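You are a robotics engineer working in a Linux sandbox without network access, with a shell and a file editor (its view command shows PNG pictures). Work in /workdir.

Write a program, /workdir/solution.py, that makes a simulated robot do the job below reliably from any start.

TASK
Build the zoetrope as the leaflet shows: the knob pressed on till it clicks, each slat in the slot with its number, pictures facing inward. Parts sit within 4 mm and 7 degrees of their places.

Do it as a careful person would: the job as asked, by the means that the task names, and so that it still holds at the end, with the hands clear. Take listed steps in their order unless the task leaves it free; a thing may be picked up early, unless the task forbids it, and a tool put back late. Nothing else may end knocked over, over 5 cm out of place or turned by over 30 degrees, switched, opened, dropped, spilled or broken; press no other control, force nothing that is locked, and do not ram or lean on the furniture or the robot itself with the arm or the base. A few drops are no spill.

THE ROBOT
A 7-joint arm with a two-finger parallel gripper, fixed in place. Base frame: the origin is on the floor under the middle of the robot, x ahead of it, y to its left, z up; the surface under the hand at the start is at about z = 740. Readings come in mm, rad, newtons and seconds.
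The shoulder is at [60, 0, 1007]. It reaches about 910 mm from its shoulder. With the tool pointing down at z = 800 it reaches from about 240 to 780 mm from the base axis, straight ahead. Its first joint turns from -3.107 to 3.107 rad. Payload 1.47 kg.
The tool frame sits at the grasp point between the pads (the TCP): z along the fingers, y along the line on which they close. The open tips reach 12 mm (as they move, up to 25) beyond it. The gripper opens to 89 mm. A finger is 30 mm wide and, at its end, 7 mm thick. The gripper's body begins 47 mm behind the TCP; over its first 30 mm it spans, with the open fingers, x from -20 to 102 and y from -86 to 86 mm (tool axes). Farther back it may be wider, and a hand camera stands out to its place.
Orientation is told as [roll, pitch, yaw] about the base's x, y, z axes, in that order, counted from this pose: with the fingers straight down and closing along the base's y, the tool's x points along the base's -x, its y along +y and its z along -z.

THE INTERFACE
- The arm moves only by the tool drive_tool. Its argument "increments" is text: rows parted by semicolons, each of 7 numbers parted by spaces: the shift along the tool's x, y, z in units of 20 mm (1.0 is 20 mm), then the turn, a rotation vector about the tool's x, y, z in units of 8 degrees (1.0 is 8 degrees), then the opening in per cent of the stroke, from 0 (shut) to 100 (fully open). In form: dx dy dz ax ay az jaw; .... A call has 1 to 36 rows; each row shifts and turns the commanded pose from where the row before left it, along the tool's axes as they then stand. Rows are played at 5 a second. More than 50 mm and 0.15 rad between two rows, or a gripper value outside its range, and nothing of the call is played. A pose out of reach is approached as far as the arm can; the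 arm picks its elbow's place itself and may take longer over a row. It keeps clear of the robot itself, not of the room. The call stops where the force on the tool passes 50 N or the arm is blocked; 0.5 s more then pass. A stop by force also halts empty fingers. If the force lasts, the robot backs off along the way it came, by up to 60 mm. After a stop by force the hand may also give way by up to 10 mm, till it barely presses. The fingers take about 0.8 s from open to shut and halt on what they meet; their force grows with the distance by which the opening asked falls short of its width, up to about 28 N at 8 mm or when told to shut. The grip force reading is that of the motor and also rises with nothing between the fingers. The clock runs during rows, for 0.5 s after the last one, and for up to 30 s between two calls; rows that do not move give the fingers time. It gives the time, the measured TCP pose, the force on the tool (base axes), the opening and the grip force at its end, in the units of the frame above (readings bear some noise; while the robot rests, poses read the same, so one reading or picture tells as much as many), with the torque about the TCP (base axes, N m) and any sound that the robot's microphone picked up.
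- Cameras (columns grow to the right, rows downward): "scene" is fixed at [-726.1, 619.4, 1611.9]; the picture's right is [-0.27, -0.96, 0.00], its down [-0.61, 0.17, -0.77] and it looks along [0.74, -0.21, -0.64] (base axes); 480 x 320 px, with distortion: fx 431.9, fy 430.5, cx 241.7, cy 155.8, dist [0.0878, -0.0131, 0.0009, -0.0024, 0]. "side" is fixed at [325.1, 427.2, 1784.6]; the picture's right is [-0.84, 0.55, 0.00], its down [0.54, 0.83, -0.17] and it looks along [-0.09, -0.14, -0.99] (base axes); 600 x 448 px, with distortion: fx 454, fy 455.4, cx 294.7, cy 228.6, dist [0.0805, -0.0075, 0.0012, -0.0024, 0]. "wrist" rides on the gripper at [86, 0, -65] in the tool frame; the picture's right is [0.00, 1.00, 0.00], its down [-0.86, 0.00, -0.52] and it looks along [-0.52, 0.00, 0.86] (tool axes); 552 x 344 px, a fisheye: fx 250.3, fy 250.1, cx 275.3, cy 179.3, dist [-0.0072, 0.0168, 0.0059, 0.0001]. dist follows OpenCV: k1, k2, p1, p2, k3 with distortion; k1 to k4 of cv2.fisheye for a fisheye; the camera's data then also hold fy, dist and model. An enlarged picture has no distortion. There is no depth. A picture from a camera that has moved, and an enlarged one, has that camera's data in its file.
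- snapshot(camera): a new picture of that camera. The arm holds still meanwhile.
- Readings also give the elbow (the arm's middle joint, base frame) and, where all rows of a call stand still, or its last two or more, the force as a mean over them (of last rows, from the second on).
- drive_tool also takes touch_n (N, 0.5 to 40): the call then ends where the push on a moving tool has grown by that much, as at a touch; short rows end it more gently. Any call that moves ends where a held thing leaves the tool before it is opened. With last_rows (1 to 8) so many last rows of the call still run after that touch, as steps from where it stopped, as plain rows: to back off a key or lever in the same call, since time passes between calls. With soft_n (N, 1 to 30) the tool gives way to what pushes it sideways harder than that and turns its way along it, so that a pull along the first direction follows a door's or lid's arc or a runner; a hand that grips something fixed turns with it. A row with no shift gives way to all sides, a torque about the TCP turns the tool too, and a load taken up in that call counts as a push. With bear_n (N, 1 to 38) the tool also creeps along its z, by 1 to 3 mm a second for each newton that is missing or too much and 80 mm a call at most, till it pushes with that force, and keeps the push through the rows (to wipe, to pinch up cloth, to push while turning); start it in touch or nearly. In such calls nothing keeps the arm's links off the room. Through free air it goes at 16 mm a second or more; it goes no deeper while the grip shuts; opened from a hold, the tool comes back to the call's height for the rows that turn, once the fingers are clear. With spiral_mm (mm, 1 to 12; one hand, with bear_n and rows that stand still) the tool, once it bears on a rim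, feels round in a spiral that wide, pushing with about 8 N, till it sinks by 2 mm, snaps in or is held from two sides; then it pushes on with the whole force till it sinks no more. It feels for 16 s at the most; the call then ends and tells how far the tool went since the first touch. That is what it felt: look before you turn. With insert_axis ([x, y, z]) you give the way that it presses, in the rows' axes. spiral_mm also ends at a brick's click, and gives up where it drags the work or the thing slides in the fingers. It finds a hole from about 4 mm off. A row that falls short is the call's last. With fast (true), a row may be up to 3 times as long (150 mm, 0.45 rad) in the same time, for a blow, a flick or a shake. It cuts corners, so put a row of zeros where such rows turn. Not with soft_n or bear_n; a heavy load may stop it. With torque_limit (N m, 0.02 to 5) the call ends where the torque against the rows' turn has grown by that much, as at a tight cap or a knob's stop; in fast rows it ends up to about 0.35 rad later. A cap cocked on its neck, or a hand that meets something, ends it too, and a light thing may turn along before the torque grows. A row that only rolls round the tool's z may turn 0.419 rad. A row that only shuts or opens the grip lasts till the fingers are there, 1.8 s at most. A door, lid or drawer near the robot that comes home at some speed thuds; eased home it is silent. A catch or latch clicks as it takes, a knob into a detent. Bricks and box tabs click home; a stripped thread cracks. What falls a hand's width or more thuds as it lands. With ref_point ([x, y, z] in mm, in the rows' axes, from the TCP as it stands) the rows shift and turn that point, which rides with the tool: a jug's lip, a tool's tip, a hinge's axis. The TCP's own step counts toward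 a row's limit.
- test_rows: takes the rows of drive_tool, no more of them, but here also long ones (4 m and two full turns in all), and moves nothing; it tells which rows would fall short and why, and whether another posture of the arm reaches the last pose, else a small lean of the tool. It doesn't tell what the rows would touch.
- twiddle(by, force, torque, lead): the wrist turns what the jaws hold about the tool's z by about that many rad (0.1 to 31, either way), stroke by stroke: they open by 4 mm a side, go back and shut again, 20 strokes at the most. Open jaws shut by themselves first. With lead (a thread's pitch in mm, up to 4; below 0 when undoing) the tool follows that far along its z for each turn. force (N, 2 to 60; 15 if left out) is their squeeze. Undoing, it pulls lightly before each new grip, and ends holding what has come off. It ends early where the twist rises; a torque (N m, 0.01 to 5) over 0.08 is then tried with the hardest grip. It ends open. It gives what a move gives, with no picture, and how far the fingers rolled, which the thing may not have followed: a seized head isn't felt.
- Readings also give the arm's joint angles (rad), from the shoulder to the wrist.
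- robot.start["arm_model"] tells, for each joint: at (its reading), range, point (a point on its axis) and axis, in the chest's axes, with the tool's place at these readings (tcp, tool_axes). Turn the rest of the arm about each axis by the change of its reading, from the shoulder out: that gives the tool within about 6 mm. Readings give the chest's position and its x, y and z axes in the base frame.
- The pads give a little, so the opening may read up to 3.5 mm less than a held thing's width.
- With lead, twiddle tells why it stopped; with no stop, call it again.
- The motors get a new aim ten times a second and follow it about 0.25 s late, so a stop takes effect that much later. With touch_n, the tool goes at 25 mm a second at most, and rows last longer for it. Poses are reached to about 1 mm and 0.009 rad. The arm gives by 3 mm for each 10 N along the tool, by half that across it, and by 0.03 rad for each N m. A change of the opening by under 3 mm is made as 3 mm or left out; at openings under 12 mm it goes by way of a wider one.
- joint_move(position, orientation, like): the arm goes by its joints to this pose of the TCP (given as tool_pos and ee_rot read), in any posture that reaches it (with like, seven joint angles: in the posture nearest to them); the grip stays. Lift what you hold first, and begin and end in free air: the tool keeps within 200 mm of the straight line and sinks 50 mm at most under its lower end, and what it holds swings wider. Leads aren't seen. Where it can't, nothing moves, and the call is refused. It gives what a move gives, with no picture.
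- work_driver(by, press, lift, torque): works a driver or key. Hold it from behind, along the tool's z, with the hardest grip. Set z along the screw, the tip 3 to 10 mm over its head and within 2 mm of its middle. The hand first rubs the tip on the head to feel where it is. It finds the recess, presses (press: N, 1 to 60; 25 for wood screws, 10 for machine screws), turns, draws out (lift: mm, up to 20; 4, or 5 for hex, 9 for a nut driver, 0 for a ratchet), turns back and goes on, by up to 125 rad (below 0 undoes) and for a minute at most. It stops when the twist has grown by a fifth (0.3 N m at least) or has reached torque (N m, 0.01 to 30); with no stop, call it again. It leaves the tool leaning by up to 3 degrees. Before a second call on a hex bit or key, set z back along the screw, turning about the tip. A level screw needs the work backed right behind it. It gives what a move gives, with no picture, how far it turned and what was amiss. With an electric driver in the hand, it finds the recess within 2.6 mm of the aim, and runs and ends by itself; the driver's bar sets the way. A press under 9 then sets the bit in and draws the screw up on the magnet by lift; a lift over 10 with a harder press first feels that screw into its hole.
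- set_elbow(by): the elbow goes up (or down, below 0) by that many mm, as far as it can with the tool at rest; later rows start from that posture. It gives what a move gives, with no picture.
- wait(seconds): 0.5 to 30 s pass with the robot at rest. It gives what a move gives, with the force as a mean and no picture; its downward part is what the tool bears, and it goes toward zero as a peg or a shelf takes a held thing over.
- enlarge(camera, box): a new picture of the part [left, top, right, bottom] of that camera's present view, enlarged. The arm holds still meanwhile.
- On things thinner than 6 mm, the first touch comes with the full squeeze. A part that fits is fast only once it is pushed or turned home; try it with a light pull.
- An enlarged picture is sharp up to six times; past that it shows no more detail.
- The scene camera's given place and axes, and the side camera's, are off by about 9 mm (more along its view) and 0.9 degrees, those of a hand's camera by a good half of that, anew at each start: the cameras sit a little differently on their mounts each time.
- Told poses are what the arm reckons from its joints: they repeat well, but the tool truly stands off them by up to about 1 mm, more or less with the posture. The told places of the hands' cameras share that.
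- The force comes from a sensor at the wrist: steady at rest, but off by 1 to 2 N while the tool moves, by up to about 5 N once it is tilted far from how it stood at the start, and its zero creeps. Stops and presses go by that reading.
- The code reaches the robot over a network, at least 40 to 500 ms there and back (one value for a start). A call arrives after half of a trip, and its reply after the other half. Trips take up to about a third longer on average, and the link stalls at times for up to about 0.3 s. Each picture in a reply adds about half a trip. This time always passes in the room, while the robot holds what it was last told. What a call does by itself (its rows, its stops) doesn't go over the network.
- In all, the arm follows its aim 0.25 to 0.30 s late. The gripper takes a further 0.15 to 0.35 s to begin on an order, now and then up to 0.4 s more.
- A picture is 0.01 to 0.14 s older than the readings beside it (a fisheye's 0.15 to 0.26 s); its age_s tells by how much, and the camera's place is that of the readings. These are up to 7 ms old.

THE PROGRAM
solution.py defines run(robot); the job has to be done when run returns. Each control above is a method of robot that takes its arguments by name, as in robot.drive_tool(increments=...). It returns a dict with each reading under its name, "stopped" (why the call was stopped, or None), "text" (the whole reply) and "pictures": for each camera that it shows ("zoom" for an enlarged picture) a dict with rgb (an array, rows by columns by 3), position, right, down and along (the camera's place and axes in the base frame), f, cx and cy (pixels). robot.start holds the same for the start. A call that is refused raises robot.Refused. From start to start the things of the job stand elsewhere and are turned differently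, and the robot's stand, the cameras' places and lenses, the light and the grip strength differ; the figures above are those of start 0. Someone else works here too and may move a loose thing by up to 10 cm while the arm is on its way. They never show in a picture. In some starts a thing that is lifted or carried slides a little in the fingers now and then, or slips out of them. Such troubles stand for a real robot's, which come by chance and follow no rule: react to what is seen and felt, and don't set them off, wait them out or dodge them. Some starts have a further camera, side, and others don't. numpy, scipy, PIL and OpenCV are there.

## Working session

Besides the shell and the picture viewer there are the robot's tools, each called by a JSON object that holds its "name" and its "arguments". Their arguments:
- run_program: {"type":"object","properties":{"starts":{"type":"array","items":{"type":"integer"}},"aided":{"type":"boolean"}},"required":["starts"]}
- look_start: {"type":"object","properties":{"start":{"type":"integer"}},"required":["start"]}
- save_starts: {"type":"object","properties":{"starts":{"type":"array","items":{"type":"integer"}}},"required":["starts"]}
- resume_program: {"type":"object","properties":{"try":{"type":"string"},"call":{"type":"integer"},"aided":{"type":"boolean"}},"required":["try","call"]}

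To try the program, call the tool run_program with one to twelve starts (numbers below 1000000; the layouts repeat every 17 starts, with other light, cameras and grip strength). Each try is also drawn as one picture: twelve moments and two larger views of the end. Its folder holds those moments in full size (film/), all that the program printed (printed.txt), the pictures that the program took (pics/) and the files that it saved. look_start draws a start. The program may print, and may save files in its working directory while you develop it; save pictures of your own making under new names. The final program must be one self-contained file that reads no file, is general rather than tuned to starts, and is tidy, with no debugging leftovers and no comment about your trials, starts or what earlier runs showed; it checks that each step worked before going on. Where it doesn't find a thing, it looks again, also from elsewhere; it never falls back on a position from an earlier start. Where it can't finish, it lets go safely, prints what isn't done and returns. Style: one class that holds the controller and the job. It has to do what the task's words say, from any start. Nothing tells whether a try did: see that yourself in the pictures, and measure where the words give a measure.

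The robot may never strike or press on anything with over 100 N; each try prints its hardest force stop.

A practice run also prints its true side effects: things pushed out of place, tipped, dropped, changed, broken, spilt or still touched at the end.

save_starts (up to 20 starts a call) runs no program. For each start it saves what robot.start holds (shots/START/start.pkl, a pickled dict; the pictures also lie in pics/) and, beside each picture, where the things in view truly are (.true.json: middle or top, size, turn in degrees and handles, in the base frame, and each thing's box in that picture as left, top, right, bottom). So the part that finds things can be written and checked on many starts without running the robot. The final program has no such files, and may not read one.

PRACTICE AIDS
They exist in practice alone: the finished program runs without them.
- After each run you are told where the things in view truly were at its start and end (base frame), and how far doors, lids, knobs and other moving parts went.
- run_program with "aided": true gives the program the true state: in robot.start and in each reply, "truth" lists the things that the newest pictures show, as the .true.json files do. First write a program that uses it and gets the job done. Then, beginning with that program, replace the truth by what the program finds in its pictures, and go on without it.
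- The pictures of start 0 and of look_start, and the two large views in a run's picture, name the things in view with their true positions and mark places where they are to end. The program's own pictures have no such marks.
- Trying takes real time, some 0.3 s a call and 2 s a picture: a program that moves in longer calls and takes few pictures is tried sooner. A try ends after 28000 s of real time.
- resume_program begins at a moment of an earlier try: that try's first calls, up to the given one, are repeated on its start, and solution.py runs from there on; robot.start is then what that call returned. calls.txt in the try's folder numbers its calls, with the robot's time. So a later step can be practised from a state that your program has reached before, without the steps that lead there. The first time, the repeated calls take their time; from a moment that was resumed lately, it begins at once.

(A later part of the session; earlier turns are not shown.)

```bash
cd /workdir && sed -n 331,640p src/d_job.py; cat src/z_dev.py src/x_full.py src/x_drop.py src/x_exp.py src/y_state.py state.py dv.py
```

```text
        lowest, points = at(self.seat_of(name)), hand_points(width_of(name) + 6, width_of(name))
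        lowest = raised(lowest, max(2.5 - self.clearance(lowest, points, self.relief(2)), 0) + .5)
        if self.tool[2, 3] > lowest[2, 3]:
            self.descend(lowest[2, 3], 3, 12, slack=4, tries=4)
        self.note('down', name, self.tool[2, 3] - lowest[2, 3], (self.tool @ self.hold)[2, 3] - self.seat_of(name), self.reading['wrist_force'])
        self.let_go(width_of(name) + 6, tip - foot + 45 - self.tool[2, 3])

    def press_knob(self):
        """Presses the knob with the shut fingertips till it clicks."""
        top = carry(self.things['knob'], depth_of('knob', FINGERS_DOWN) * UP)
        outward = bearing_of(top - SHOULDER)
        options = [tool_pose(top, outward, lean * DEGREE) @ pose([15 * (lean > 0), 0, -fingertips(0)]) for lean in range(0, 40, 5)]
        tool = next(tool for tool in options if reachable(raised(tool, 30), 3))
        self.opening = 0
        for _ in range(3):
            self.travel(raised(tool, 30))
            zero = np.array(self.reading['wrist_force'])
            self.descend(tool[2, 3] - 10, 3, 4)
            heard = ''
            for force in (15, 23, 31, 38, 38, 44):
                push = np.array(self.reading['wrist_force']) - zero
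                eased = pose(np.clip(.13 * push, -2, 2) * [1, 1, 0]) @ self.tool
                if force > 38:
                    self.drive([raised(eased, -.3 * (force - push[2]))], pace=1, rest=4)
                else:
                    self.drive([eased], rest=6, bear_n=force, insert_axis=(-self.tool[2, :3]).tolist())
                self.note('press', force, reading_pose(self.reading)[:3, 3] - tool[:3, 3], self.reading['wrist_force'], self.reading['stopped'])
                heard += self.reading['text']
                clicked = 'snap' in heard or 'click' in heard
                if clicked:
                    break
            self.drive([raised(self.tool, 35)], pace=10, rest=3)
            self.tool = reading_pose(self.reading)
            if clicked:
                return
        raise Unfinished('the knob does not click')

    def height_on_spindle(self, name):
        """How far over its seat a part sits on the spindle; None if it is not there."""
        seat = self.on_spindle(name, 0)
        if name == 'turntable':
            view = self.look(seat[:3, 3], 115)
            seat = turn_to_numbers(view, seat, self.band)
        else:
            view = self.look(seat[:3, 3] + 8 * UP, 45)
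        spread = [.2, .2, 2, .005, .005, .02 if name == 'turntable' else 1e-4]
        score, frame = settle(name, seat, [view], spread, (span(1), span(1), span(1.5, .75)))
        above = settle(name, raised(seat, 12), [view], spread, ([0], [0], span(10, .7)))
        if above[0] > score + .1:
            score, frame = above
        self.note('seated', name, score, frame[:3, 3] - seat[:3, 3], tilt_of(frame) / DEGREE)
        if score < .45:
            return None
        self.things[name] = frame
        return frame[2, 3] - seat[2, 3]

    def lean_of_hold(self):
        """The tool's lean at which the held part stands upright."""
        return np.arctan2(self.hold[0, 2], -self.hold[2, 2])

    def set_down(self, name):
        """Sets the held part upright on a free spot of the mat, well away from the spindle."""
        under, wide = self.relief(3), self.relief(48)
        points = hand_points(width_of(name) + 8, width_of(name))
        spots = carry(self.mat, grid(*(span(size - 50, 15) for size in self.mat_half), [0]))
        spots = [spot for spot in spots[wide(spots) < self.mat[2, 3] + 1]
                 if np.linalg.norm(spot - self.things['base'][:3, 3]) > ELBOW_ROOM + 20
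                 and 330 < np.hypot(*(spot - SHOULDER)[:2]) < 640]
        leans = set(np.maximum(self.lean_of_hold(), np.array([-30, -26, -22, -18]) * DEGREE))
        options = []
        for spot in sorted(spots, key=lambda spot: np.linalg.norm(spot - self.tool[:3, 3]))[:16]:
            for heading, lean in product(np.arange(24) * np.pi / 12, leans):
                tool = tool_pose(spot, heading, lean) @ pose(-self.hold[:3, 3])
                rest = depth_of(name, (tool @ self.hold)[:3, :3]) + .5
                fall = max(1.5 - self.clearance(raised(tool, rest), points, under), 0)
                tool = raised(tool, rest + fall)
                if reachable(tool, 5) and reachable(raised(tool, 40), 5):
                    cost = fall / 20 + tilt_of(tool @ self.hold) + .05 * abs(to_polar(tool)[5] - to_polar(self.tool)[5])
                    options.append((cost, fall, tool))
        if not options:
            raise Unfinished(f'no free spot to stand the {name} on')
        _, fall, tool = min(options, key=lambda option: option[0])
        self.note('set down', name, fall, tilt_of(tool @ self.hold) / DEGREE, tool[:3, 3])
        self.travel(raised(tool, 30))
        self.descend(tool[2, 3], 2.5, 4)
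        self.let_go(width_of(name) + 8, 40)

    def make_room(self):
        """Moves the parts away that the turntable would hang over."""
        for name in STACK[STACK.index('turntable') + 1:]:
            for _ in range(3):
                if np.hypot(*(self.things[name] - self.things['base'])[:2, 3]) < ELBOW_ROOM - 8:
                    try:
                        self.pick_round(name)
                        self.set_down(name)
                    except Dropped:
                        self.find([name])

    def stack(self, name):
        """Gets a part onto the spindle, standing it upright first where it has to."""
        for _ in range(6):
            if name == 'turntable':
                self.make_room()
            try:
                self.pick_round(name)
                if self.lean_of_hold() < LEAST_LEAN - DEGREE:
                    self.set_down(name)
                    continue
                self.thread(name)
            except Dropped:
                self.note('DROPPED', name, self.tool[:3, 3])
                del self.things[name]
                self.opening = width_of(name) + 6
                tip = carry(self.things['base'], SPINDLE_TOP * UP)
                self.look_from(tip + 100 * UP - 80 * level(bearing_of(tip - SHOULDER)), tip - 40 * UP, 60)
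            if self.height_on_spindle(name) is not None:
                return
            self.find([name])
        raise Unfinished(f'the {name} is not on the spindle')

    # The slats

    def slot(self, name, turned=0.):
        table = self.things['turntable']
        return self.on_spindle('turntable', bearing_of(table[:3, 0]) + turned, table[2, 3]) @ slot_frame(SLATS.index(name) + 1)

    def plan_slat(self, name, turned=0.):
        """How to hold a slat so that both its holder and its slot are in reach; None if they are not."""
        options = []
        for side, lean in product((0, np.pi), np.array([0, 6, 12, 18, 24]) * DEGREE):
            grip = slat_grip(side, lean)
            start, end = self.things[name] @ grip, self.slot(name, turned) @ grip
            if all(reachable(tool, 4) for tool in (start, raised(start, 105), end, raised(end, SLAT_HOVER))):
                swing = abs(to_polar(start)[5] - to_polar(end)[5]) + abs(to_polar(start)[5] - to_polar(self.tool)[5])
                options.append((10 * lean + .2 * swing, grip))
        return min(options, key=lambda option: option[0], default=(0, None))[1]

    def measure_turntable(self, view):
        """Measures the turntable on the spindle by the slots that no slat hides."""
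        table = turn_to_numbers(view, self.on_spindle('turntable', 0, self.things['turntable'][2, 3]), self.band)
        slats = [table @ slot_frame(SLATS.index(name) + 1) for name in self.done if name in SLATS]
        hidden = np.zeros(view.rgb.shape[:2], np.uint8)
        for slat in slats + ([self.tool @ self.hold] if self.held else []):
            corners = project(view, carry(slat, grid(span(21, 42), span(3, 6), span(40, 66) + 14)))
            cv2.fillConvexPoly(hidden, cv2.convexHull(np.rint(corners).astype(np.int32)), 1)

        def shown(points, _view):
            columns, rows = np.clip(np.rint(project(view, points)), 0, np.array(hidden.shape[::-1]) - 1).astype(int).T
            return (hidden[rows, columns] == 0) & (np.hypot(*(points - table[:3, 3])[:, :2].T) > 30)

        score, table = settle('turntable', table, [view], [1, 1, .01, 1e-4, 1e-4, .01], (span(2), span(2), [0]), shown)
        self.note('table', score, table[:3, 3] - self.things['turntable'][:3, 3], wrap(bearing_of(table[:3, 0]) - bearing_of(self.things['turntable'][:3, 0])) / DEGREE)
        if score > .3:
            self.things['turntable'] = table
            self.things['base'][:2, 3] = table[:2, 3]
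            self.things.update({name: self.slot(name) for name in SLATS if name in self.done})
        return score > .3

    def look_at_drum(self):
        centre = self.things['turntable'][:3, 3]
        view = self.look_from(centre + 270 * UP, centre + 30 * UP, 112)
        self.measure_turntable(view)
        return view

    def off_front(self, name, turned=0.):
        return abs(wrap(bearing_of(self.slot(name, turned)[:3, 1]) - self.front()))

    def bring_slot_round(self, name):
        """Turns the drum by a seated slat till this slot, with the next ones, lies at its front."""
        waiting = [name] + [other for other in SLAT_ORDER if other not in self.done and other != name][:2]

        def merit(angle):
            offsets = [self.off_front(other, angle) for other in waiting]
            count = ([offset < 40 * DEGREE for offset in offsets] + [False]).index(False)
            return count - max(offsets[:count], default=0)

        for _ in range(4):
            if self.off_front(name) < 50 * DEGREE and self.plan_slat(name) is not None:
                return
            wanted = max(span(180, 5) * DEGREE, key=merit)
            arcs = []
            for handle, side, total in product(SLATS, (0, np.pi), (wanted, wanted - np.sign(wanted) * 2 * np.pi)):
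                if handle not in self.done or abs(total) > 220 * DEGREE:
                    continue
                arc, count = [], int(abs(total) / (5 * DEGREE)) + 2
                for angle in np.linspace(0, total, count):
                    tool = self.slot(handle, angle) @ slat_grip(side, 0)
                    if not reachable(raised(tool, 45), 4):
                        break
                    arc.append(tool)
                if len(arc) > 1:
                    swing = abs(to_polar(arc[0])[5] - to_polar(self.tool)[5])
                    arcs.append((count - len(arc) + count / 20 + swing / 5, arc))
            if not arcs:
                break
            arc = min(arcs, key=lambda option: option[0])[1]
            self.note('turn', wanted / DEGREE, len(arc) * 5)
            self.mind_posture()
            self.opening = 2 * SLAT_OPENING
            self.travel(raised(arc[0], 45))
            if self.descend(arc[0][2, 3], 5, 4):
                self.set_opening(0)
                self.drive(arc[1:], rest=3)
                self.note('turned', self.reading['wrist_force'], self.reading['stopped'])
                self.things['turntable'] = self.tool @ inverse(arc[0]) @ self.things['turntable']
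            self.let_go(SLAT_OPENING, 45)
            self.look_at_drum()

    def pick_slat(self, name):
        for _ in range(4):
            self.mind_posture()
            grip = self.plan_slat(name)
            if grip is None:
                break
            self.opening = SLAT_OPENING + 4
            self.travel(raised(self.things[name] @ grip, 50))
            view = self.look(carry(self.things[name], 18 * UP), 48)
            score, frame = settle('slat', self.things[name], [view], [1, 1, .01, .02, .003, .02],
                                  (span(1.5, .75), span(1.5, .5), [0]), self.above_holders)
            self.note('slat', name, score, (frame[:3, 3] - self.things[name][:3, 3]) @ frame[:3, :3], turn_vector(self.things[name][:3, :3].T @ frame[:3, :3]) / DEGREE)
            if score < .45:
                self.find([name])
                continue
            self.things[name] = frame
            if self.take(name, frame @ grip, frame):
                return
        raise Unfinished(f'{name} could not be taken')

    def measure_slat_hold(self):
        """Measures how a slat sits in the fingers, by the side that it shows to the camera."""
        tool = reading_pose(self.reading)
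        frame = tool @ self.hold
        view = self.look(carry(frame, [np.sign(self.hold[0, 0]) * SLAT[0] / 2, 0, 10]), 36)
        spread = [.3, 2, 1, .02, .01, .001]
        score, found = settle('slat side', frame, [view], spread, (span(1), span(2, .4), span(1)))
        first = score
        slid = settle('slat side', frame, [view], spread, (span(5, .7), span(2, .5), span(14, .7)))
        if slid[0] > score + .1:
            score, found = slid
        step = inverse(frame) @ found
        self.note('hold', self.held, first, score, step[:3, 3], turn_vector(step[:3, :3]) / DEGREE)
        if score > .5:
            self.hold = inverse(tool) @ found

    def insert(self, name):
        """Puts the held slat into its slot and lets it go."""
        for along in (0, 0, 2, -2, 0):
            self.travel(raised(self.slot(name) @ pose([0, SLAT_ASIDE, 0]) @ inverse(self.hold), SLAT_HOVER))
            self.measure_slat_hold()
            self.measure_turntable(self.look(self.things['turntable'][:3, 3], 118))
            seated = self.slot(name) @ pose([along, 0, 0]) @ inverse(self.hold)
            self.travel(raised(seated, SLAT_HOVER))
            self.drive([raised(seated, SLAT_HOVER - 8)], rest=0)
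            if (self.descend(seated[2, 3] + 15, 5, 5)
                    and self.descend(seated[2, 3] - 3, 1.1, 4, slack=4.2, tries=3)):
                self.note('in', name, self.reading['tool_pos'][2] - seated[2, 3], self.reading['wrist_force'])
                self.let_go(SLAT_OPENING, 50)
                return
            self.drive([raised(self.tool, seated[2, 3] + SLAT_HOVER - self.tool[2, 3])], pace=10)
        raise Unfinished(f'{name} does not go into its slot')

    def is_seated(self, name):
        """Whether the slat under the hand stands in its slot."""
        slot = self.slot(name)
        view = self.look(carry(slot, 18 * UP), 48)
        foot = pose((8 - SLAT[2] / 2) * UP)
        fits = [settle('slat', slot @ foot @ pose(rotation=turn([lean, 0, 0])) @ inverse(foot), [view],
                       [1, 1, 1, .02, .02, .02], (span(2), span(2, .5), span(2)), lambda points, _: points[:, 2] > slot[2, 3] - 15)
                for lean in span(6, 2) * DEGREE]
        score, frame = max(fits, key=lambda found: found[0])
        step = inverse(slot) @ frame
        self.note('seated', name, score, step[:3, 3], turn_vector(step[:3, :3]) / DEGREE)
        return score > .3

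    def place_slat(self, name):
        for _ in range(4):
            self.bring_slot_round(name)
            try:
                self.pick_slat(name)
< truncated lines 280-394 >
...hy6ta7Jv2a19TjsXQOgTEV2O5kIm70fLoGefJDn9QpA6OGrS6qxbVmiwnrak+RAmh5K/vRK+nvmM7z2kJHsuSscf8GPrIV6ProjRMEsSCsOg004nYSKf2BJFztCNtkvSlPtd92K3C4Wx0ZzFTHKlNcnl7yFHFkzR2qJCbkzyzqtqO28/KoOBYi1e83iT/wncDR5fHuppQjZJD2RgxbCh29VZmbnICGxtdyAbMS2WmlvK076E5fYoLotVXHWhx/VvGnuoIV6uS8cz4GM7PlaIuOAb2w3Uk3zfIUFE3R0oz8adrCrMpovUAW2QlCKOvz8CLm6+mLj54h00jEyrJ9KKRX+fQ8LZ7meu8sQjg+W1ZWIMWjTqE/8LXm+PMr1n/ugZpQ45ixTh/9C65JKi/FUua5FyE+lovSUSHZDbj/iK6lhdIPRMcSeHCRza0j6IwZ3QSxB+leKJViflf9uGxxwrR0Tu9SeOrC13f6kG2RYMovn2tqLr/DoyyTMZ2reE4fdWfde06h3x8vUjhhDE1PaplGTGNwupFGVAqqIb3iDo4/E2+bSDu/KAWSycdw6FOxTgyPw7vnEIx/XoYHn0dAy01K1aiN4tOfQ0gpe47qdFEhvQ+BkhyCuJRryHFLB8BbsvdMDH4peiiiiqxeA8qHehEMn/Jkf2jz9pSIRzqskUwcjSAw7AF7Oj9qdRF3Ztqp9tQoMJrvosvFFatScCm6mPoqlSHOX9Tz3pzArR4HGfWYrlrNWTOVsLsKyBnU4xnHwyg2WUu6z2QyKHAnxoXu1BPHznSWcXKh6rFQeJahfFqZWjJXgv1asZetJ9KqaHeZJ9mT1qGLWyKbxuhXhKH4Y/EKF1jiifNk9hDmUn0NtubMr46UN5LGbK9EiYR9z6I6B68l3aq433v72vaRV6DQ6bUYXkP/vvpWvRXqIVX23K0sbHA5BtqbLebFmlu86G0S050ulaWPnjllq1KOwiJUhWWDy7BtcW66LbUmd0vnkv92vnTzdNbabLiSzbkJQnvTQ6jn14Jvr0whbLtROYzUIs6l3jT+PdOlOIlR32DqssHVkXzmiqFkew/XP6ux/3MyS0cV37tFJ6j+2JqUWgsQcz87Rgs7sSUc9Vp/gUPCqm3o1i7tpSWpCAx8o7D+O5VmJdSDN+kCXgZGchKShbTk4cBdPyFPb3r95LdvzZDCNx3GI3XxEjUW49rz6eyXg1aVM9r85fJDrSXn++Rl1slPZVikX5fijnydXj6G77/TgGP57N8hnC2F3Dj0i7EO9wUvfZUJuMDTiRq2ES3Ln9gx4YfkYQsjUejaRV2zhJj/5zJaHjhzSYr6pF+WADRzu00cxKvex4qgtriePS1LMabshWwb13IPpycQuN5DxncaE35O96y1o6jhauR8chyPwa9nnVQ/w3Hn+drxRnIn008tQ7W4lrs1ADm6XhjfVWBaMiUvrRMakPXn60jlSHPWOJlOaGo5TBmXqiCZ1Mp1m5aApelBiy9WJemi32p0wEHWlvylckb10nmZcRCxiofjhe1MULdmfX6Po0WfN1Dn2pMaMzZ8yzYN10YdTEF42ZUo8tgXqt+I34buGfB5Dpo8fh5uYvPZ2Y16HJagunzvKF+OUHUZN2L2tZakFz+GppVeZ8FSXoKJ2PjIWtXicnh5VjQ2xExJW2Z072RVNXGk7K77aCRHxWoNf6Czt6jexFyLRHqL94Jhg3ZbONSfUo67UWR41dQ1OUc9n6CLOaq56Bzvxq0V6/Dnl+4pnJ+cNcKPg9aJNZCRrEaiq8EiHeJsWhuJqJSNqDwwi1RdIc+NHXrJppisoYcN75k/SLUtCdN8sfnbTnwYIXIbdqHUZoxOuISWQqZZUv+T93I6JgKXTVXZQXrVCC0rMDqvgqilwZt6OoCGzo/yoccFWZSaX839lSRoXN2EfIe1iCd16nYX/iGcDbzeceyvhbd1klxuyEPDV34Rmc6Cx01u+ClnrxwrcqL+cxVJ29HW9r9biPdNOxBaRZa7JrrVmGhryIe396Eqmxf3CuTCMGBBcx32WK6cng3Pf+8jE4OuMO+uHViW61Piob2L2TpedMo2NWH6qfvoWXyquTj3YFpbnbENe1yfOLv1Yu7pPzCdzrnCJ+Lgu1qMCurGBatDuhUHipRHTyHLVgSw9yMwCzFnclGQ5+MBu2iRv8dJG4zk/ZZylCZvYR1TPJjIR09RKW3RiJ+uxa295J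jw8KV6IIFj/U0J3JUnE/dsvtS9DBFGhc+k0aq7qbJTYG0q5cZfTF+zA62DZcUlkWjz7NKfHlaC4e/mXdqeCyM6lyH0WnH8P5HCuwfNAuKw/aw3fZ96GwnRp0DZ9CCSUuILlrRuiJXelK0g2Y0radmw7lk3ZeoR28VemhSyE5kkLDGcjMU7LOE8/HRzNVck668tKXlRi5UfnIbnR/kROZNXlR3zY+WirZS0OEB9MF1PBttOgWLhxXggrQan3gvHvg3uXaU+2op1KHP9mMw0UhGXPvLws1eYWzDuuFkl7+AnC7NJeN5ulT0hmjQSl2aM0GHOjzXoE1PxlPAzSlk06JKKq+PMhcZbWHhkyCserYbRjf0JX7Lctn6zyPJv6MhjY+zpeA3DqRjYUtuG5aRjV5PcvcxZVb7bgrNiQfRuKcSLbzel4p+Pev8ZALHbHgdHirXILKuABMajfDiu4roQlIoy5p/gh0fLLDyvokst0MIm9XLj1WFuLIVI23Yp2RXtjklnM0+4cM6ZkaLerloY0VDJly+5+HSNWfe4zWFiVeWsIPuZ1gPw7akcVSOgka9YiMqk5nz5DOitfM6IK9fFHxlJQi7XwNtVb43TP9H/v/Kdy/HQLsO33htcBEq4b41AzZRW7C3owwuPc0UWMBfQsIVeTR2GYSRWqP4tq8Jiz3aiF85Ad6zlbBnyCBIVM1xtykJ9yOBdslS2PPeULs4FNLwyWinEyust58i2d3u7lGzjuOFwW/awU3dDoaHU8BCBbyzrUHfPtxV99d14V/8zMVo/lzDR/Prp9UiWFuKMTtLoTQlB4Nnp2OyQxa0DPKwo30hgncUQSGhGGPXi4ExxVD+mI9OnB7ppZi5tgpd+UwqltZiZZsaDGQVWH68EJNtUqE6IQ7n8mKROi0RwTNysX1HGbzLpRgoqoUa33Hb8xzz+4Xj731L8dJXjP/kIWc257yHGDYbxBhcVgylcYW4cT0L/fbHY7ZBKHTNgrF/QiTSXLlpdT5SrxRDvFOMGH5fPeeptxgTHMXw7C1GcEAR9q87gsMTk1EeEIbm5f5YejkAFg3ReFCSiVtfCvFBR4xwLzHu/B8+v+IWx9lHjFn2Yqi94pXvciEyuuSgslcs+shsQo30g7C1xyeJdOC1cvkhocK273rQ7R2Hdd4FWDVBjDnc08lTDNslYrRRL0buvjzEhidhub432m8ZipPuY4Xq+sc6F+PUdFo3Xha+TnCFdkoGtrwqgtZ2McL+B9fnnDfc9Tl3DfAuxuucPEzzSkCTsRsac1qFS7rBIr38MKYi/4gpjfnAGqJy2F/xY0V+/YyxxD4Ti+yLYewixjYmxttRRfB5nYk+M/aj52tNTLaqKS++tJp1nXKZKct2oAU1b1lOqgVbMLhQmJIbhsweBUhdKEaJz+/7NnJMeIcufVyMo33ysL5nJFZ2moCRoS46spLd7N0kWXK4O4fIwp50a7fTvH2M7n6JYV2dHwnWLfEYbVwET30xah2KMMkoHR06uODa+XDBPkaNqcvdYB1kJ9Ckrhb0cJU7KWzdSO8V5Kn8Uahoj4IzGqNyMUVRDEPv3/fV5axYJ0bVi0Kc1I5H62YVJD75IKrqf5OF9RxHMnGmdJtvmKZG0bT1SBT5N9vTI5u7rHnHIkGaH4X1HoWQnOaxPiQXzlu9oTxvkBDqGMUWDu1Pt44toztiV7q7MIRaj8fQmDZ7yW78eHJKU2bqA4ygNjcbb18WY6rX7/s+5M8WOFgMhx15GHvGGy6eUdoWKldZu83TyXuTCVWtsqNpGn7USSaW3ooPkdxLD4q3+MwuVFyShDuFY4N8IW7eKkJuZRJ+TBiB92P0WK83A+jOx1VUHWNCH5PtqEv9XspadJAOPT1A6/RFZEXT2F+rliF7SRaW3eDxvuf3fU/xZ+v/rphPG7kIV7XBqJPRogaL7+yV3mTqWzKG4o6rUJf45fS4YR/duxFL8pmeJGi0shfKyZL3m8Nw8WoBrJbymBh1CKEOb4WvgwJYnuIA+i7wreVsD2plQ+jsDzOynBJKzU/3k+ttok05C1hmiR6GNmXi5fliGP0Pvtv5+X7vxn++OIJpw7yxorZS8qRtINPRFjPFobtZ5l4/FtO+J921dKeTG6JooIYnZVi2Mp1lByVTJ4ZhflMBLI8X4ZOQhDYxmtjpc1p0cFwU67XFk7UED2CdQ2OZyvHJ1DwgkBoPBJPfzGlka67Ptr+aBxHP11uniqH4P/i+5bnpsUKM6thCfGmNR/dXi7FTL1bI6rdbKBz9RogqfFxa/fQS89Sypf6hETS41YPWXmhlQT9CJC+bQxHHfe8WFiNcLxeHPu7Dc5lBiMzPEeS926LHJ3l8XvdalGo6hGRG+1KdbDB9mjGdTmgYsG65c2CklQmN48V46fn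7vhJOkKsY3S4VY+j7PATcSETXoyF4OSgEJxX3YdyrQuGtt5R53t9MHcwjiGl7krFKG1LIc5P08QnFl1MFmDhVjEP7i/AuKBuVc+JgFhGOdfHRsNloB+McX1GyYz/qNNuHJssE07uv0+mcgyHz6DkbsvKZiKwuRsP/4PuUc5Kf8RgHXiceFSNdtwgVywrQ51oe9rSNxwe9BmHiwypm2rCF9tVEUK4/j4eGNrRGd71kzaRQJEgLsN9IjM28VxiaF8M1sRDaMQUITc7FJCdPjHNxFNVr9qObi3zo7exgahgzk7qsW89iJDMw+WQGnCqKkfA/+P7kNucDd57I6/A1c97jRGKsti+Ce81hNC9tEFpwjA3RtSEvy0jKnbGHni6UodrnahKd2hDIFxXgDJ86vHneZjiJ8WCtGP5txCjg28zjHnswv3q7SFTUlwZ986Y1i4PJrPssSnpuytRF0zGU97gjkmIE/o++/zrnKo4WJ3iHGOtTiqB44jD++n5KKDhUw9pm29LBCVGUsMmLHGrak25kSvnbniGoiytAC6/f2/h94f+sj/0m8j7UkofqbXswRnWz6LKzEh2b4E0nk4IoRncmmTVvYIoDZkAkZOAgihH7/+H7kxe+/5h7opzFUDhchIB9h/GhzQnhnX0dcw2xo3EFUaQ535vOlMuR2bbNZUEHDiBtXwFUuK8zv+/ZP2PrI/e93ZwH6aI9SLtqI4rYq0Qq9V7U69o+Cj02nTRFxqzWeSbOXM/A88pipHj+Yy74X2YIcNryz9rBY6Jmoxg7+YRZMvQwjp2qFmZHH2ezj9rR/ZNRZJjsTYu8OtAGVcOpQ0QHYGRZgH18BjDbLcZ7XpeKeO52HiRGT+QhZasnLnp4iHTV+tHUOd60uHkfbVaaQc1P1rMN6dOxZH8GLqUWQ8Lj6CWPp73c4dFvnGky5yx/xnEGYvjy57VILcK9+nzoWxxEttYRod9fp9mnS1vJ/WoUTc31plgleVoXI2j3XB4Ey5dHcKSsCPZ8tqzmfVI+tBjy84vgop4LU0NXLNh+QNTlbX/qfMebUt2DqKDdLEou3sycyqdgUVoqksoKsd6zGM/4bOnsJsYI7vLkF77XOBv5uTzk85Vedz7fXcnGi5uHsUg/HFsXbcezi9sk5zWeMta6g7LaxFDcVF/KvtadLGRdRKrH1iKIz1lrYhIxsDIHA17kIWtVJu6PiMfRHSHYkj4NKmafROYDhlNmrC8ZPAumxWoLyTZ4PztzsUU4URAAlwGHMLJbJtIyCrDzbTH68vcT/wvftZwKKzE6nC9C96fpCGvrBbdtPaDcc6MwaIKXTtIwEzZZfwh1M/Al4V0cLZEPoqRXmhStto/5rPmk8z7TRSh4NgQmzj5IeRgO+VebcKrTd2HFs1VC1Ug1UahFPFO+rkuDJ+2jS6vCqCzHhHrdesDuPzwrsi4fIciafxT+KrLETJMERI4qhIIuj4lfzGt1/G8zR/CdQj0f7VyDMOjHYaF86WoWUH6RtVsuQ2b6I+h79CbKeBJOYZRENn2jadsHO9KwVKfez2WockADO56gw76HJQhrPw5GdF9/nZ3me9mp3MvsTadvLPeTKrVOtKOQ0HDySIghPRlvWpc7jeR5DpyUNrHRi/xZWo1/edSOrSiwzMbotGLM9vjvvp9+9u5rxTi8JQeesZtwqzZPtFhWjmqVV9CwAFsKKnOhT1aB9Kgsit6ExZHvzShaIwmkjUtdKMPHmrpbL6GB078x/XdnRa6VayQJTt6si+Jw2nd/NfVOMKFH2VuoWd+bTCaE0JOu4XSzKJDsC5yoXtGU+j1cRltK+5PSiIXsdBcV9D2fArNOPH9c/7vvfJ6X4gfFqGjMQUXYZiyZGy9CVDt62kOf2ra1ot7TLGjcbis63GpLck12dPDjFvp435wk4o2Um25O30oW0cCRX9h9v3pR2gEdSeE3fza8XoUmzlxDvYPX0PAOyyjKYTktsDKkmV+NyGrxarrZU5+S5uhTxo2FZDRVica0TGOXzoxCx9WpmNWvGA9/4avLa1iUlhjWD/IxIiwEc2NOCkNv6zDPIXWsh9wddu3JeTYj+xQLFJ1iz56cYMPn1rJb3WtZ9qYzLDLoKmuWq2Qu1SPZu1MlQkGvISjsck5nm/d+tkG5kakVnGBjZuYz++Y0tntwBmv6kMlapmeyjLtZzK19CRtSIGYb71qxadmPJImXXWDqkIPoqmKo/6J/+HFCtvIdVbUY/Zsz4WrnD+PhyshoFy0YMAthsRArfNcrEqLHHxVETRBObqwWTGUrhR2m6UIbNS+hpDFD0F2gjm5z/TF4bzgcXTegTngl9LH0FYxXJQued64LSUEfhHPrPgljLVuE7k/fCzfHvxBuTjkr1NpWCxPruyNvliM6vE1CQGYhBvF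avvAX+9w9jgLPOe2VfG4vLYLexVy4KidDwTYWO9VjcEAUB7lu8XhrH4+a2ngs7nQYg47Ew+JrHCwoFvOPHsR1nxQMVD2CL8vzIb8rE2f4XrcjMQZz2seh8NVhnMtOhMOLREy9mojbkkTcGpiII8qH8Sr/EFK+JmKDTTbOehfitpIY7rxfHf0Px9/7luKUsxT/yQmOK0ffUYrLxlLMO1uFlsgKNGgcRax+LsZqJEFbiMfXGWkIaC5CYBiQ9KoKSbZSmPL7WrZLcXO6FK+6V8G9SALwCpZWm4zhbhG4U7QX/Rr9MFc3EL5dIuB1LgXe0UUwSxagYVOFkJVSTHaSovz/8Pq/qOEocBytpRArScG8KrF5Wxn6m2bg9HMvuFgOw/IlMcI0GAlGFW+Euy6O+GySjUP9KyCrKUUKdz3If+6Xr8Sbs8X48joKfQ30EBuTI8hGztEx/HRA1Gu/IPILTBBNbrNM59XYakGpzAgLzOKh8bQUI+5UwkVfirU7/uHyK9d6ji5nEXedda4K8zYC3bQKoOQfgq2i4SjQ7yWalePByPcsmxVznekph7CS0ZfLV1h7wuxyCWwCq+C1Qgr1g5V4/6IIQeH+uOefKpinqLEHdJL9GNOJBgwcQncqVWh00VAyj+1IMnICu2f4VaTW8lEoNYjAKP2jULSogvMWKez/xlfgbOHno9xFisyzAnZOyUT+JksYmI8VOvZezR61tKGLC2bRuRpritOyJo/emuSov4elyPZH/IccuAdW4vmJKixxLMPl/FCM0vQXZLWiWf5uNWpPFnThoidpdfChCYk+VGjiSx5STxryfT3Ntu9HCatN2YyFMph5OwH1DQJoPI8tHhcnf+FrxflmJMXzvZVQfXUECm7GOD1HQ2R3ppz1P61KvfaZ8ylmL81YFEukFkXBT7bQlIUNbOZxsbBqaRo8KitwbXwlwsuzUJ45Ei0v1rJ+D8ZR/1ovOrgmlHLf7yUjWTdyOmlPbz09yUp7Py2NCiUleTda49CXjKc+Fh0ZZYGUicV4v6sKJ3k+VP3CN5vHTCF/rvb8bF9WR/N36SSodi5gn+s0qDVuPcWmOdO8E0GEvHhi7+Np4XQ3gsN91q4lREjdnwLjLRV4UirgxvwodOyiIJjYP2TmtZtpyF8htO2ZP3k8XUbC1m6kM+o9M5k7mA4Vb6an48Lpdc9Iuv5tHTn757NrX94LC5PScX5WJW6uk+LQL3yVue+ZnlKMV5XA8t4+TDNvrzND5xrLmDuWnBvGk0TQoNk3TaisJoQ6qsXRKyM3+nHpHvuyP0qoGJeKi7YV6OEsgdPs/fBK8NUOEb1lWW6GpHxwG2XwV1J+ppZZ2iWIKk82la2PmsdGfh5KX8b4kVHIQfJY4Ulv1b+zBvPOwqptB7H8CuA+X4qVv/D14r49R0nhEiCgak80QgrThbAfhqx0XCZbVefD3ObHsEWZA+nA2z106VMU6cu6kM6H2yz29CHBOjEVN3jN69gemJYah+/ZZ4S1stZs2dT3zHbhD9bWJJI1rvlctsrACJL4rbiwq6zcK+wrU0hxp6ONB2ncRV+y3NSFXpaM1G6OjoB+H57rTIqhv/DV+xm/BlJkranEu7l5aHy5E91OPBfmR+cLGfHfBEPP8Tqlj++yiUu3U6/QCPL96kzFFndY1YoYIU41FYpHKjAsrRIeawuRnumDAXcfC82djMr9XEPKJenPBT17D4ibk+FWsBtaGCjyNupC/c7xTdHzIMlH7qGD59qSWuRlicWQWLhlAipzpJj5C98iTry9FKO+VsGfP9+tpHz09UnAXr9D2CUbga+LJYI5jrP8UFuaoRlBjlNcaIv/Q+Zo6S945yZDP7ACljJSiMZXYHR9ES7MTMTz7FB0WBCGXTsTMd05C6NNQmHnWCM43DjA7jyZRfEH9tPz+5G0Zq0pfTMSs0+Zz4VF99JgoFqJLJ77B37h+7N29OE08dpX8a0KQ0IqcbcA8GuSoDkwA9rt7gtD3I+xH+ttSK5vBF33cqXWgmesSsVOIL0keBlW4PhyntMjpXjQswqfPwKVnQQ0l5djuHMRen4LhQruCleK1jNXw+EUautJnSMjqOMCX3opHU6bjdqzlcwMu3sWo5dbFXx5fcDf1OBqzmBO/21SJPNe/G6iFI/1KlGen4WOO54J6u2rmHIHa9LeFU7+V1woQOE5219rKXz9lIjRiytwylCKCw5ShJtJsXSQFFeNKlGiUALV6AMwD6sXvq4wZ5uPDSYNcyfq/X0/pef50bZdM+nopATWdLJOMH59CC0+AraO4ff/Tf399/khgzOZc8FSCu9dlZjVmIXE68+E8fJVTKGNNX2fFU7NTTtpTNoTJk5zFB7sSkKFSQVG8Hc4g+dt7Vop1vEz7n+3BC2jw3Bnzmkh02c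Di7vcn3p3tqHWpwE0cKwnLW2cxvsd2NuIyZL7l33gXC/G1TFVSLSSwvo3Z4h/j48cfp+WcyUU9mbh+LeHgobJMVbz81ug8nCqeLqTBi17xG7v9RESnJPh4V+BW/ydpG7muZtShYqe5UhpE4Ozti1CcacF7EJGdx7vxnQkxoXMvpnTR3cVsumZxDqZbpTMz3KEZW0+Yn5UwHWmFJ1/Y3741wxRwVHlLODzWfv1UiiaVKJgSRaun7wvdG9bzVS8bGjSl3Cq5fn2/ewD9qY4SJg6LQWvoiqwa7EUI79XIfShgKzIVJhvHIVUR3nWr+4rW7dnBk0PNSDX0qn0JvA9GzNAl93cEylsObMH92bkwW1sBUJ4/b+/VQp359+LhWKODH+2JeY8N5WkiFtXhcO5wJY1GWh8c1vYsFHKWpq2kH5QOImuu9AB6WPmO3uPsOddIuZVC7BpV4UVlhWQD8rD8geWqJ85SmQ5+wyTLRtN8RkiotzeRBlxLCWrvahZRh0hHcMg3MnHytkSnH5UgR2RVWi/gMcCz4GQf57ff3Ot5XTkrrpr+LNNr0L3HxLYmPHp/nwG3kbxnrXXV1C7c4a1brMmdZ9weqm6mwTn78zJTlbycIcflpxLg/XTfNy9mYcudwJw4qq+YOQaw+a6DKbSOEZZcwaQf0QMu9V1quQxmw+W549hNmE43iUKR+7GITsiE6qlpQCrRFvieeP46/khhnOa17ItcVV4nlCGUkkClGebo0m7CyLveAorhsmxwvbytN3ChV79FUWmaX60tnko7fWYzfw1mSCStscDc32c3+zEN5Kvwp7lk1h7NQVy+jGbTnebQ2tXdiH3UxvZ85OC5HhErTD8la9wwvGV5Py+GMnGVkthi+pwTA0NQcUxMR6pV6Gt+T/i4r/5fuNnqzhPivdmFRiuko6O5zQheRkv6r0+gn21aGAll+Vpa4IeZSvuo8X1hyi8TTg5GpvQ+qbe5Gp+no0Li2FVpi9EDssFScdpaSLN6/Wsa50madasoSkGS6nYbCi123KGma8MZPMaI1n8ujOsaM4HVhLfymrOnGOtYzVY65u2WGOXgM/BwL2pUpTu+O++w/jfqK8Uy2MlqB4fAvmvBRITpxPM8vUkKnY0oKy3ZlSi5UFKK0KoU2AM5a+JoPPvfajWaDPFW6yiUyValPX6OjtwTZtFOW5gJ1Y085lmIh0fsIim951HDzGBxgb3Id38rhTE+0PY+vmU7r2RZh60JLWceTRC8wHrFiGr8zF1H56+K4dSJx6/Tv/dty331eshxTINCapGBEM+Wr78+YKr7I7VNPJWNiJx/lpiaetpcrklRb+ypukVVuTW24SyO62l9q8N6IxUm3asv8MyLFWYa2J3tvReEvtw5y0z6qZASqoKlOArQzUNLUwrs5W1z1YiZSkjw7OrKb/JmHLCGX0UzjOvHAWJ2ZNgXJ4swbBufH/8hW8D9w3iM1F6NSAzPwnbHvWAr0onpppUzCJaLzDXCfVMd34NO2tWxyzG1bFB5seYdmoF8w6sZuM3nmKZWuls4+nvIrv+0cKN4beF+8NyJHPSvEQHRA2inDVXRIoeZ0R/vaoSfRE9FGkGiJjPsCg2r1bKhIH1bP3SQzwWqkTf26phg0kqypUrUDpDiiu/iAcvjuUmKR7NroLMpRIo7o3E52si9JCtFV69ihL8bMuF+hN/CeJH5wRybRKuqNwS3j+5I/iePyPkz8kTNsTeF572WIBRJgdwujIWH6YGIcnEDYvEtuhbugUdv1lD74gtZAdvwnO52ejauRsk404Lx/XLBdtUGYx3WIOrNocQk3MU+ny/uGr163nnGGckP38lXv/+KqtExqMyvP9xBOPzU2FyKxlHT6ThR1gG9rbNxKSNmXzHzMTD25lYThnoGpUK3ZvpWKZYALn3ZXi8S8CJI+X4ZHYUcZql6HqnBEs+lSBMpRTfZpRgRUYhYtNycLMiHS770zA2KAuhMkX4mi3BftUq6K/ifcPpHzX23x1/fkuxKai9+Va7TRHrItSs7lq9ttppdcHqidW1IDkHG1NHZY2If/6iGbHJadz/A6e7+ZE='
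"""state.py RUN CALL [out]: replays the run's own solution.py up to CALL; writes src/y_state.py with the builder's state"""
import sys,pickle,base64,zlib,cv2,numpy as np,types
def replay(run,call,hook=None):
    L=pickle.load(open(run+'/log.pkl','rb'))
    m=types.ModuleType('sol'); exec(open(run+'/solution.py').read(),m.__dict__)
    class Stop(BaseException): pass
    class R:
        class Refused(Exception): pass
        start=L[0][2]; i=0
        def __getattr__(s,name):
            def f(**k):
                if s.i>=call: raise Stop
                s.i+=1; e=L[s.i]; assert e[0]==name,(s.i,name,e[0])
                d=dict(e[2]); d['pictures']={c:dict(p,rgb=cv2.imdecode(p['rgb'],1)) for c,p in d.get('pictures',{}).items()}; return d
            return f
    r=R(); b=m.ZoetropeBuilder(r)
    if hook: hook(b,r)
    try: b.build()
    except Stop: pass
    except m.Unfinished: pass
    return b
def dump(b):
    st={k:v for k,v in b.__dict__.items() if k not in('robot','note','reading') and not callable(v)}
    st['lens']=dict(st['lens'],rgb=np.zeros_like(st['lens']['rgb']))
    return st
if __name__=='__main__':
    st=dump(replay(sys.argv[1],int(sys.argv[2])))
    pickle.dump(st,open('state.pkl','wb'))
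    open('src/y_state.py','w').write('import base64 as _b64, zlib as _z\nSTATE=%r\n'%base64.b64encode(zlib.compress(pickle.dumps(st))))
    print({k:v for k,v in st.items() if k in('held','done','opening')})
import pickle,glob,json,time,re,sys
from lib import *
from mont import mont
np.set_printoptions(precision=2,suppress=True,linewidth=200)
WORDS='one two three four five six seven eight nine ten eleven twelve'.split()
NM={'collar':'thrust collar','bearing':'ball bearing','weight':'hub weight','sleeve':'spacer sleeve','turntable':'slotted turntable'}
def truth(s):
    T={}
    for f in glob.glob(f'shots/{s%17}/pics/*.true.json'):
        for t in json.load(open(f))['things']: T[t['name']]=t
    return T
def load(run):
    L=pickle.load(open(run+'/log.pkl','rb'))
    for e in L[1:]:
        for p in e[2].get('pictures',{}).values(): p['rgb']=cv2.imdecode(p['rgb'],1)
    return L
def views(L,pat,mount=np.eye(4)): return [make_view(p,mount) for e in L[1:] if re.fullmatch(pat,e[3]) for p in e[2].get('pictures',{}).values()]
def calib(L):
    V=views(L,'cal')[-6:]; mount=np.eye(4)
    p=blobs(is_red(V[4].rgb),5)[0]; c=on_level(V[4],p,758).mean(0)
    return mount,fit_mount(pose([*c[:2],749]),V,mount)
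def bgr(view,g=.75): return ((view.rgb[:,:,::-1]/255.)**g*255).astype(np.uint8)
def draw(view,items,scale=2,crop=None,keep=None):
    im=cv2.resize(bgr(view),None,fx=scale,fy=scale,interpolation=cv2.INTER_CUBIC)
    for name,fr in items:
        for u,v in outline(name,fr,view,keep)[1]:
            if abs(u)<1e4 and abs(v)<1e4: cv2.circle(im,(int((u+.5)*scale),int((v+.5)*scale)),1,(255,0,255),-1)
    if crop is not None:
        c=(project(view,items[0][1][:3,3])+.5)*scale; im=cv2.getRectSubPix(im,(crop,crop),tuple(map(float,c)))
    return im
def startof(run): return int(re.search(r'start(\d+)',run).group(1))
def calib2(L):
    V=[make_view(p) for e in L[1:16] for p in e[2].get('pictures',{}).values()][-6:]; mount=np.eye(4)
    p=blobs(is_red(V[4].rgb),5)[0]; c=on_level(V[4],p,758).mean(0)
    return mount,fit_mount(pose([*c[:2],749]),V,mount)
def pic(L,i,mount=np.eye(4)): return make_view(L[i][2]['pictures']['zoom'],mount)
def toolat(L,i):
    while 'tool_pos' not in L[i][2]: i-=1
    return reading_pose(L[i][2])
```

```bash
cd /workdir && sed -n 604,640p src/d_job.py; cat src/z_dev.py src/x_full.py src/x_drop.py src/x_exp.py; nproc
```

```text
    def place_slat(self, name):
        for _ in range(4):
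            self.bring_slot_round(name)
            try:
                self.pick_slat(name)
                self.insert(name)
            except Dropped:
                self.note('DROPPED', name, self.tool[:3, 3])
                self.look_at_drum()
                self.find([name])
                continue
            self.is_seated(name)
            self.things[name] = self.slot(name)
            return
        raise Unfinished(f'{name} is not in its slot')

    def build(self):
        self.find_mat_roughly()
        self.take_posture()
        self.calibrate()
        self.find(STACK + SLATS)
        self.holders = [self.things[name] for name in SLATS]
        for name in STACK:
            self.stack(name)
            if name == 'knob':
                self.press_knob()
            self.done.append(name)
        self.look_at_drum()
        for name in SLAT_ORDER:
            self.place_slat(name)
            self.done.append(name)
        self.look_at_drum()


import pickle as _pk, traceback as _tb, time as _time
np.set_printoptions(precision=2, suppress=True, linewidth=200)
class Logged:
    def __init__(s, robot):
        s.r = robot; s.start = robot.start; s.Refused = robot.Refused; s.log = [('start', {}, dict(robot.start), '')]; s.tag = ''
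    def __getattr__(s, name):
        def call(**k):
            r = getattr(s.r, name)(**k); d = dict(r)
            d['pictures'] = {c: dict(p, rgb=cv2.imencode('.png', p['rgb'], [cv2.IMWRITE_PNG_COMPRESSION, 1])[1]) for c, p in r.get('pictures', {}).items()}
            s.log.append((name, k, d, s.tag)); return r
        return call
    def save(s): _pk.dump(s.log, open('log.pkl', 'wb'))
def _fmt(w):
    if isinstance(w, (float, np.floating)): return '%.2f' % w
    return str(w)
def devrun(robot, body, resume=False):
    L = Logged(robot); notes = []
    if resume:
        b = ZoetropeBuilder.__new__(ZoetropeBuilder); b.__dict__.update(_pk.loads(_z.decompress(_b64.b64decode(STATE)))); b.robot = L; b.reading = robot.start
    else: b = ZoetropeBuilder(L)
    def note(*w):
        notes.append('[%d] ' % (len(L.log) - 1) + ' '.join(_fmt(x) for x in w)); L.notes = notes
    b.note = note; t0 = _time.time()
    try: body(b); res = 'FINISHED'
    except Unfinished as e: res = 'UNFINISHED ' + str(e)
    except Exception: res = 'CRASH ' + _tb.format_exc()[-700:]
    for i, e in enumerate(L.log):
        if e[2].get('stopped') and 'touch' not in e[2]['stopped']: notes.append('[%d] STOP %s' % (i, e[2]['stopped']))
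        for l in e[2].get('text', '').split('\n'):
            if 'sound' in l or 'heard' in l or 'reach' in l: notes.append('[%d] TEXT %s' % (i, l))
    notes.sort(key=lambda n: int(n[1:n.index(']')]))
    open('notes.txt', 'w').write('\n'.join(notes + [res]) + '\n'); L.save(); print(res, 'real %.0f s' % (_time.time() - t0))

def run(robot): devrun(robot, lambda b: b.build())

def body(b):
    b.find_mat_roughly(); b.take_posture(); b.calibrate(); b.find(STACK + SLATS); b.holders = [b.things[n] for n in SLATS]
    L=b.robot
    rng=np.random.default_rng(int(abs(b.tool[0,3])*1000)%100000)
    sc=L.start['pictures']['scene']; cam=make_view(sc)
    L.tag='hand'
    az=bearing_of(b.mat[:3,3]-SHOULDER); spot=from_polar([430,az+.3,b.mat[2,3]+230,0,0,0])[:3,3]
    look=bearing_of(spot-np.array(sc['position']))
    for h,o in ((look+np.pi/2,52),(look,52),(look,20)):
        b.opening=o; b.travel(tool_pose(spot,h,0))
        c=project(cam,spot+95*UP); L.enlarge(camera='scene',box=[int(c[0]-60),int(c[1]-60),int(c[0]+60),int(c[1]+60)])
    L.tag=''
    for name in STACK[:3]: b.stack(name); b.done.append(name)
    b.look_at_drum()
    for k,name in enumerate(SLAT_ORDER):
        L.tag=name
        if k%3==0:
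            b.place_slat(name); b.done.append(name); continue
        b.bring_slot_round(name); b.pick_slat(name)
        goal=raised(b.slot(name) @ pose([0, SLAT_ASIDE, 0]) @ inverse(b.hold), SLAT_HOVER)
        u=rng.uniform(-.35,1.35); top=raised(b.tool,66)
        b.held=None; b.things.pop(name); a=to_polar(top); d=to_polar(goal)-a
        at=lambda u: raised(from_polar(a+d*np.clip(u,0,1)),min(u,0)*180+max(u,0)*0+(np.clip(u*4,0,1)-np.clip(u,0,1))*d[2])
        if u<0: b.drive([at(u)],rest=0)
        else: b.drive([at(v) for v in np.linspace(0,min(u,1),8)],rest=0)
        if u>1.15: b.drive([raised(b.slot(name) @ inverse(b.hold), rng.uniform(30,100))])
        p=b.tool[:3,3].copy(); b.note('release',name,u,p)
        b.opening=12; b.drive([at(u+.12)] if 0<u<.88 else [],rest=4)
        b.drive([raised(b.tool,60)])
        p[2]=b.mat[2,3]; L.tag='fallen '+name
        b.look_from(p+300*UP-50*b.mat[:3,0],p,150); b.look_from(p+280*UP-110*b.mat[:3,1],p,150)
        b.note('things',{n:f.round(3).tolist() for n,f in b.things.items()})
def run(robot): devrun(robot, body)

def body(b):
    name='slat 3'; seated=b.slot(name)@inverse(b.hold)
    b.note('hold',b.hold[:3,3])
    def st(tag):
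        m=reading_pose(b.reading); d=inverse(seated)@m
        b.note(tag,d[:3,3],turn_vector(d[:3,:3])*1000,'F',np.array(b.reading['wrist_force'])@seated[:3,:3],'T',np.array(b.reading['ft_torque'])@seated[:3,:3])
    corner=lambda: carry(b.tool@b.hold,[20*np.sign(b.hold[0,0]),0,-40])
    b.drive([raised(seated,40)],pace=20,rest=3); st(40); b.look(corner(),30)
    b.drive([raised(seated,17)],pace=4,rest=3); st(17); b.look(corner(),30); b.look(b.things['turntable'][:3,3],118)
    for h in (15,13,11.5,10,8.5,7):
        b.drive([raised(seated,h)],pace=4,rest=4); st(h)
        if h in (13,10,7): b.look(corner(),30)
    b.drive([raised(seated,17)],pace=4,rest=3); st(17)
    b.drive([raised(seated,100)],pace=20,rest=3); b.measure_turntable(b.look(b.things['turntable'][:3,3],118))
def run(robot): devrun(robot, body, True)
2
```

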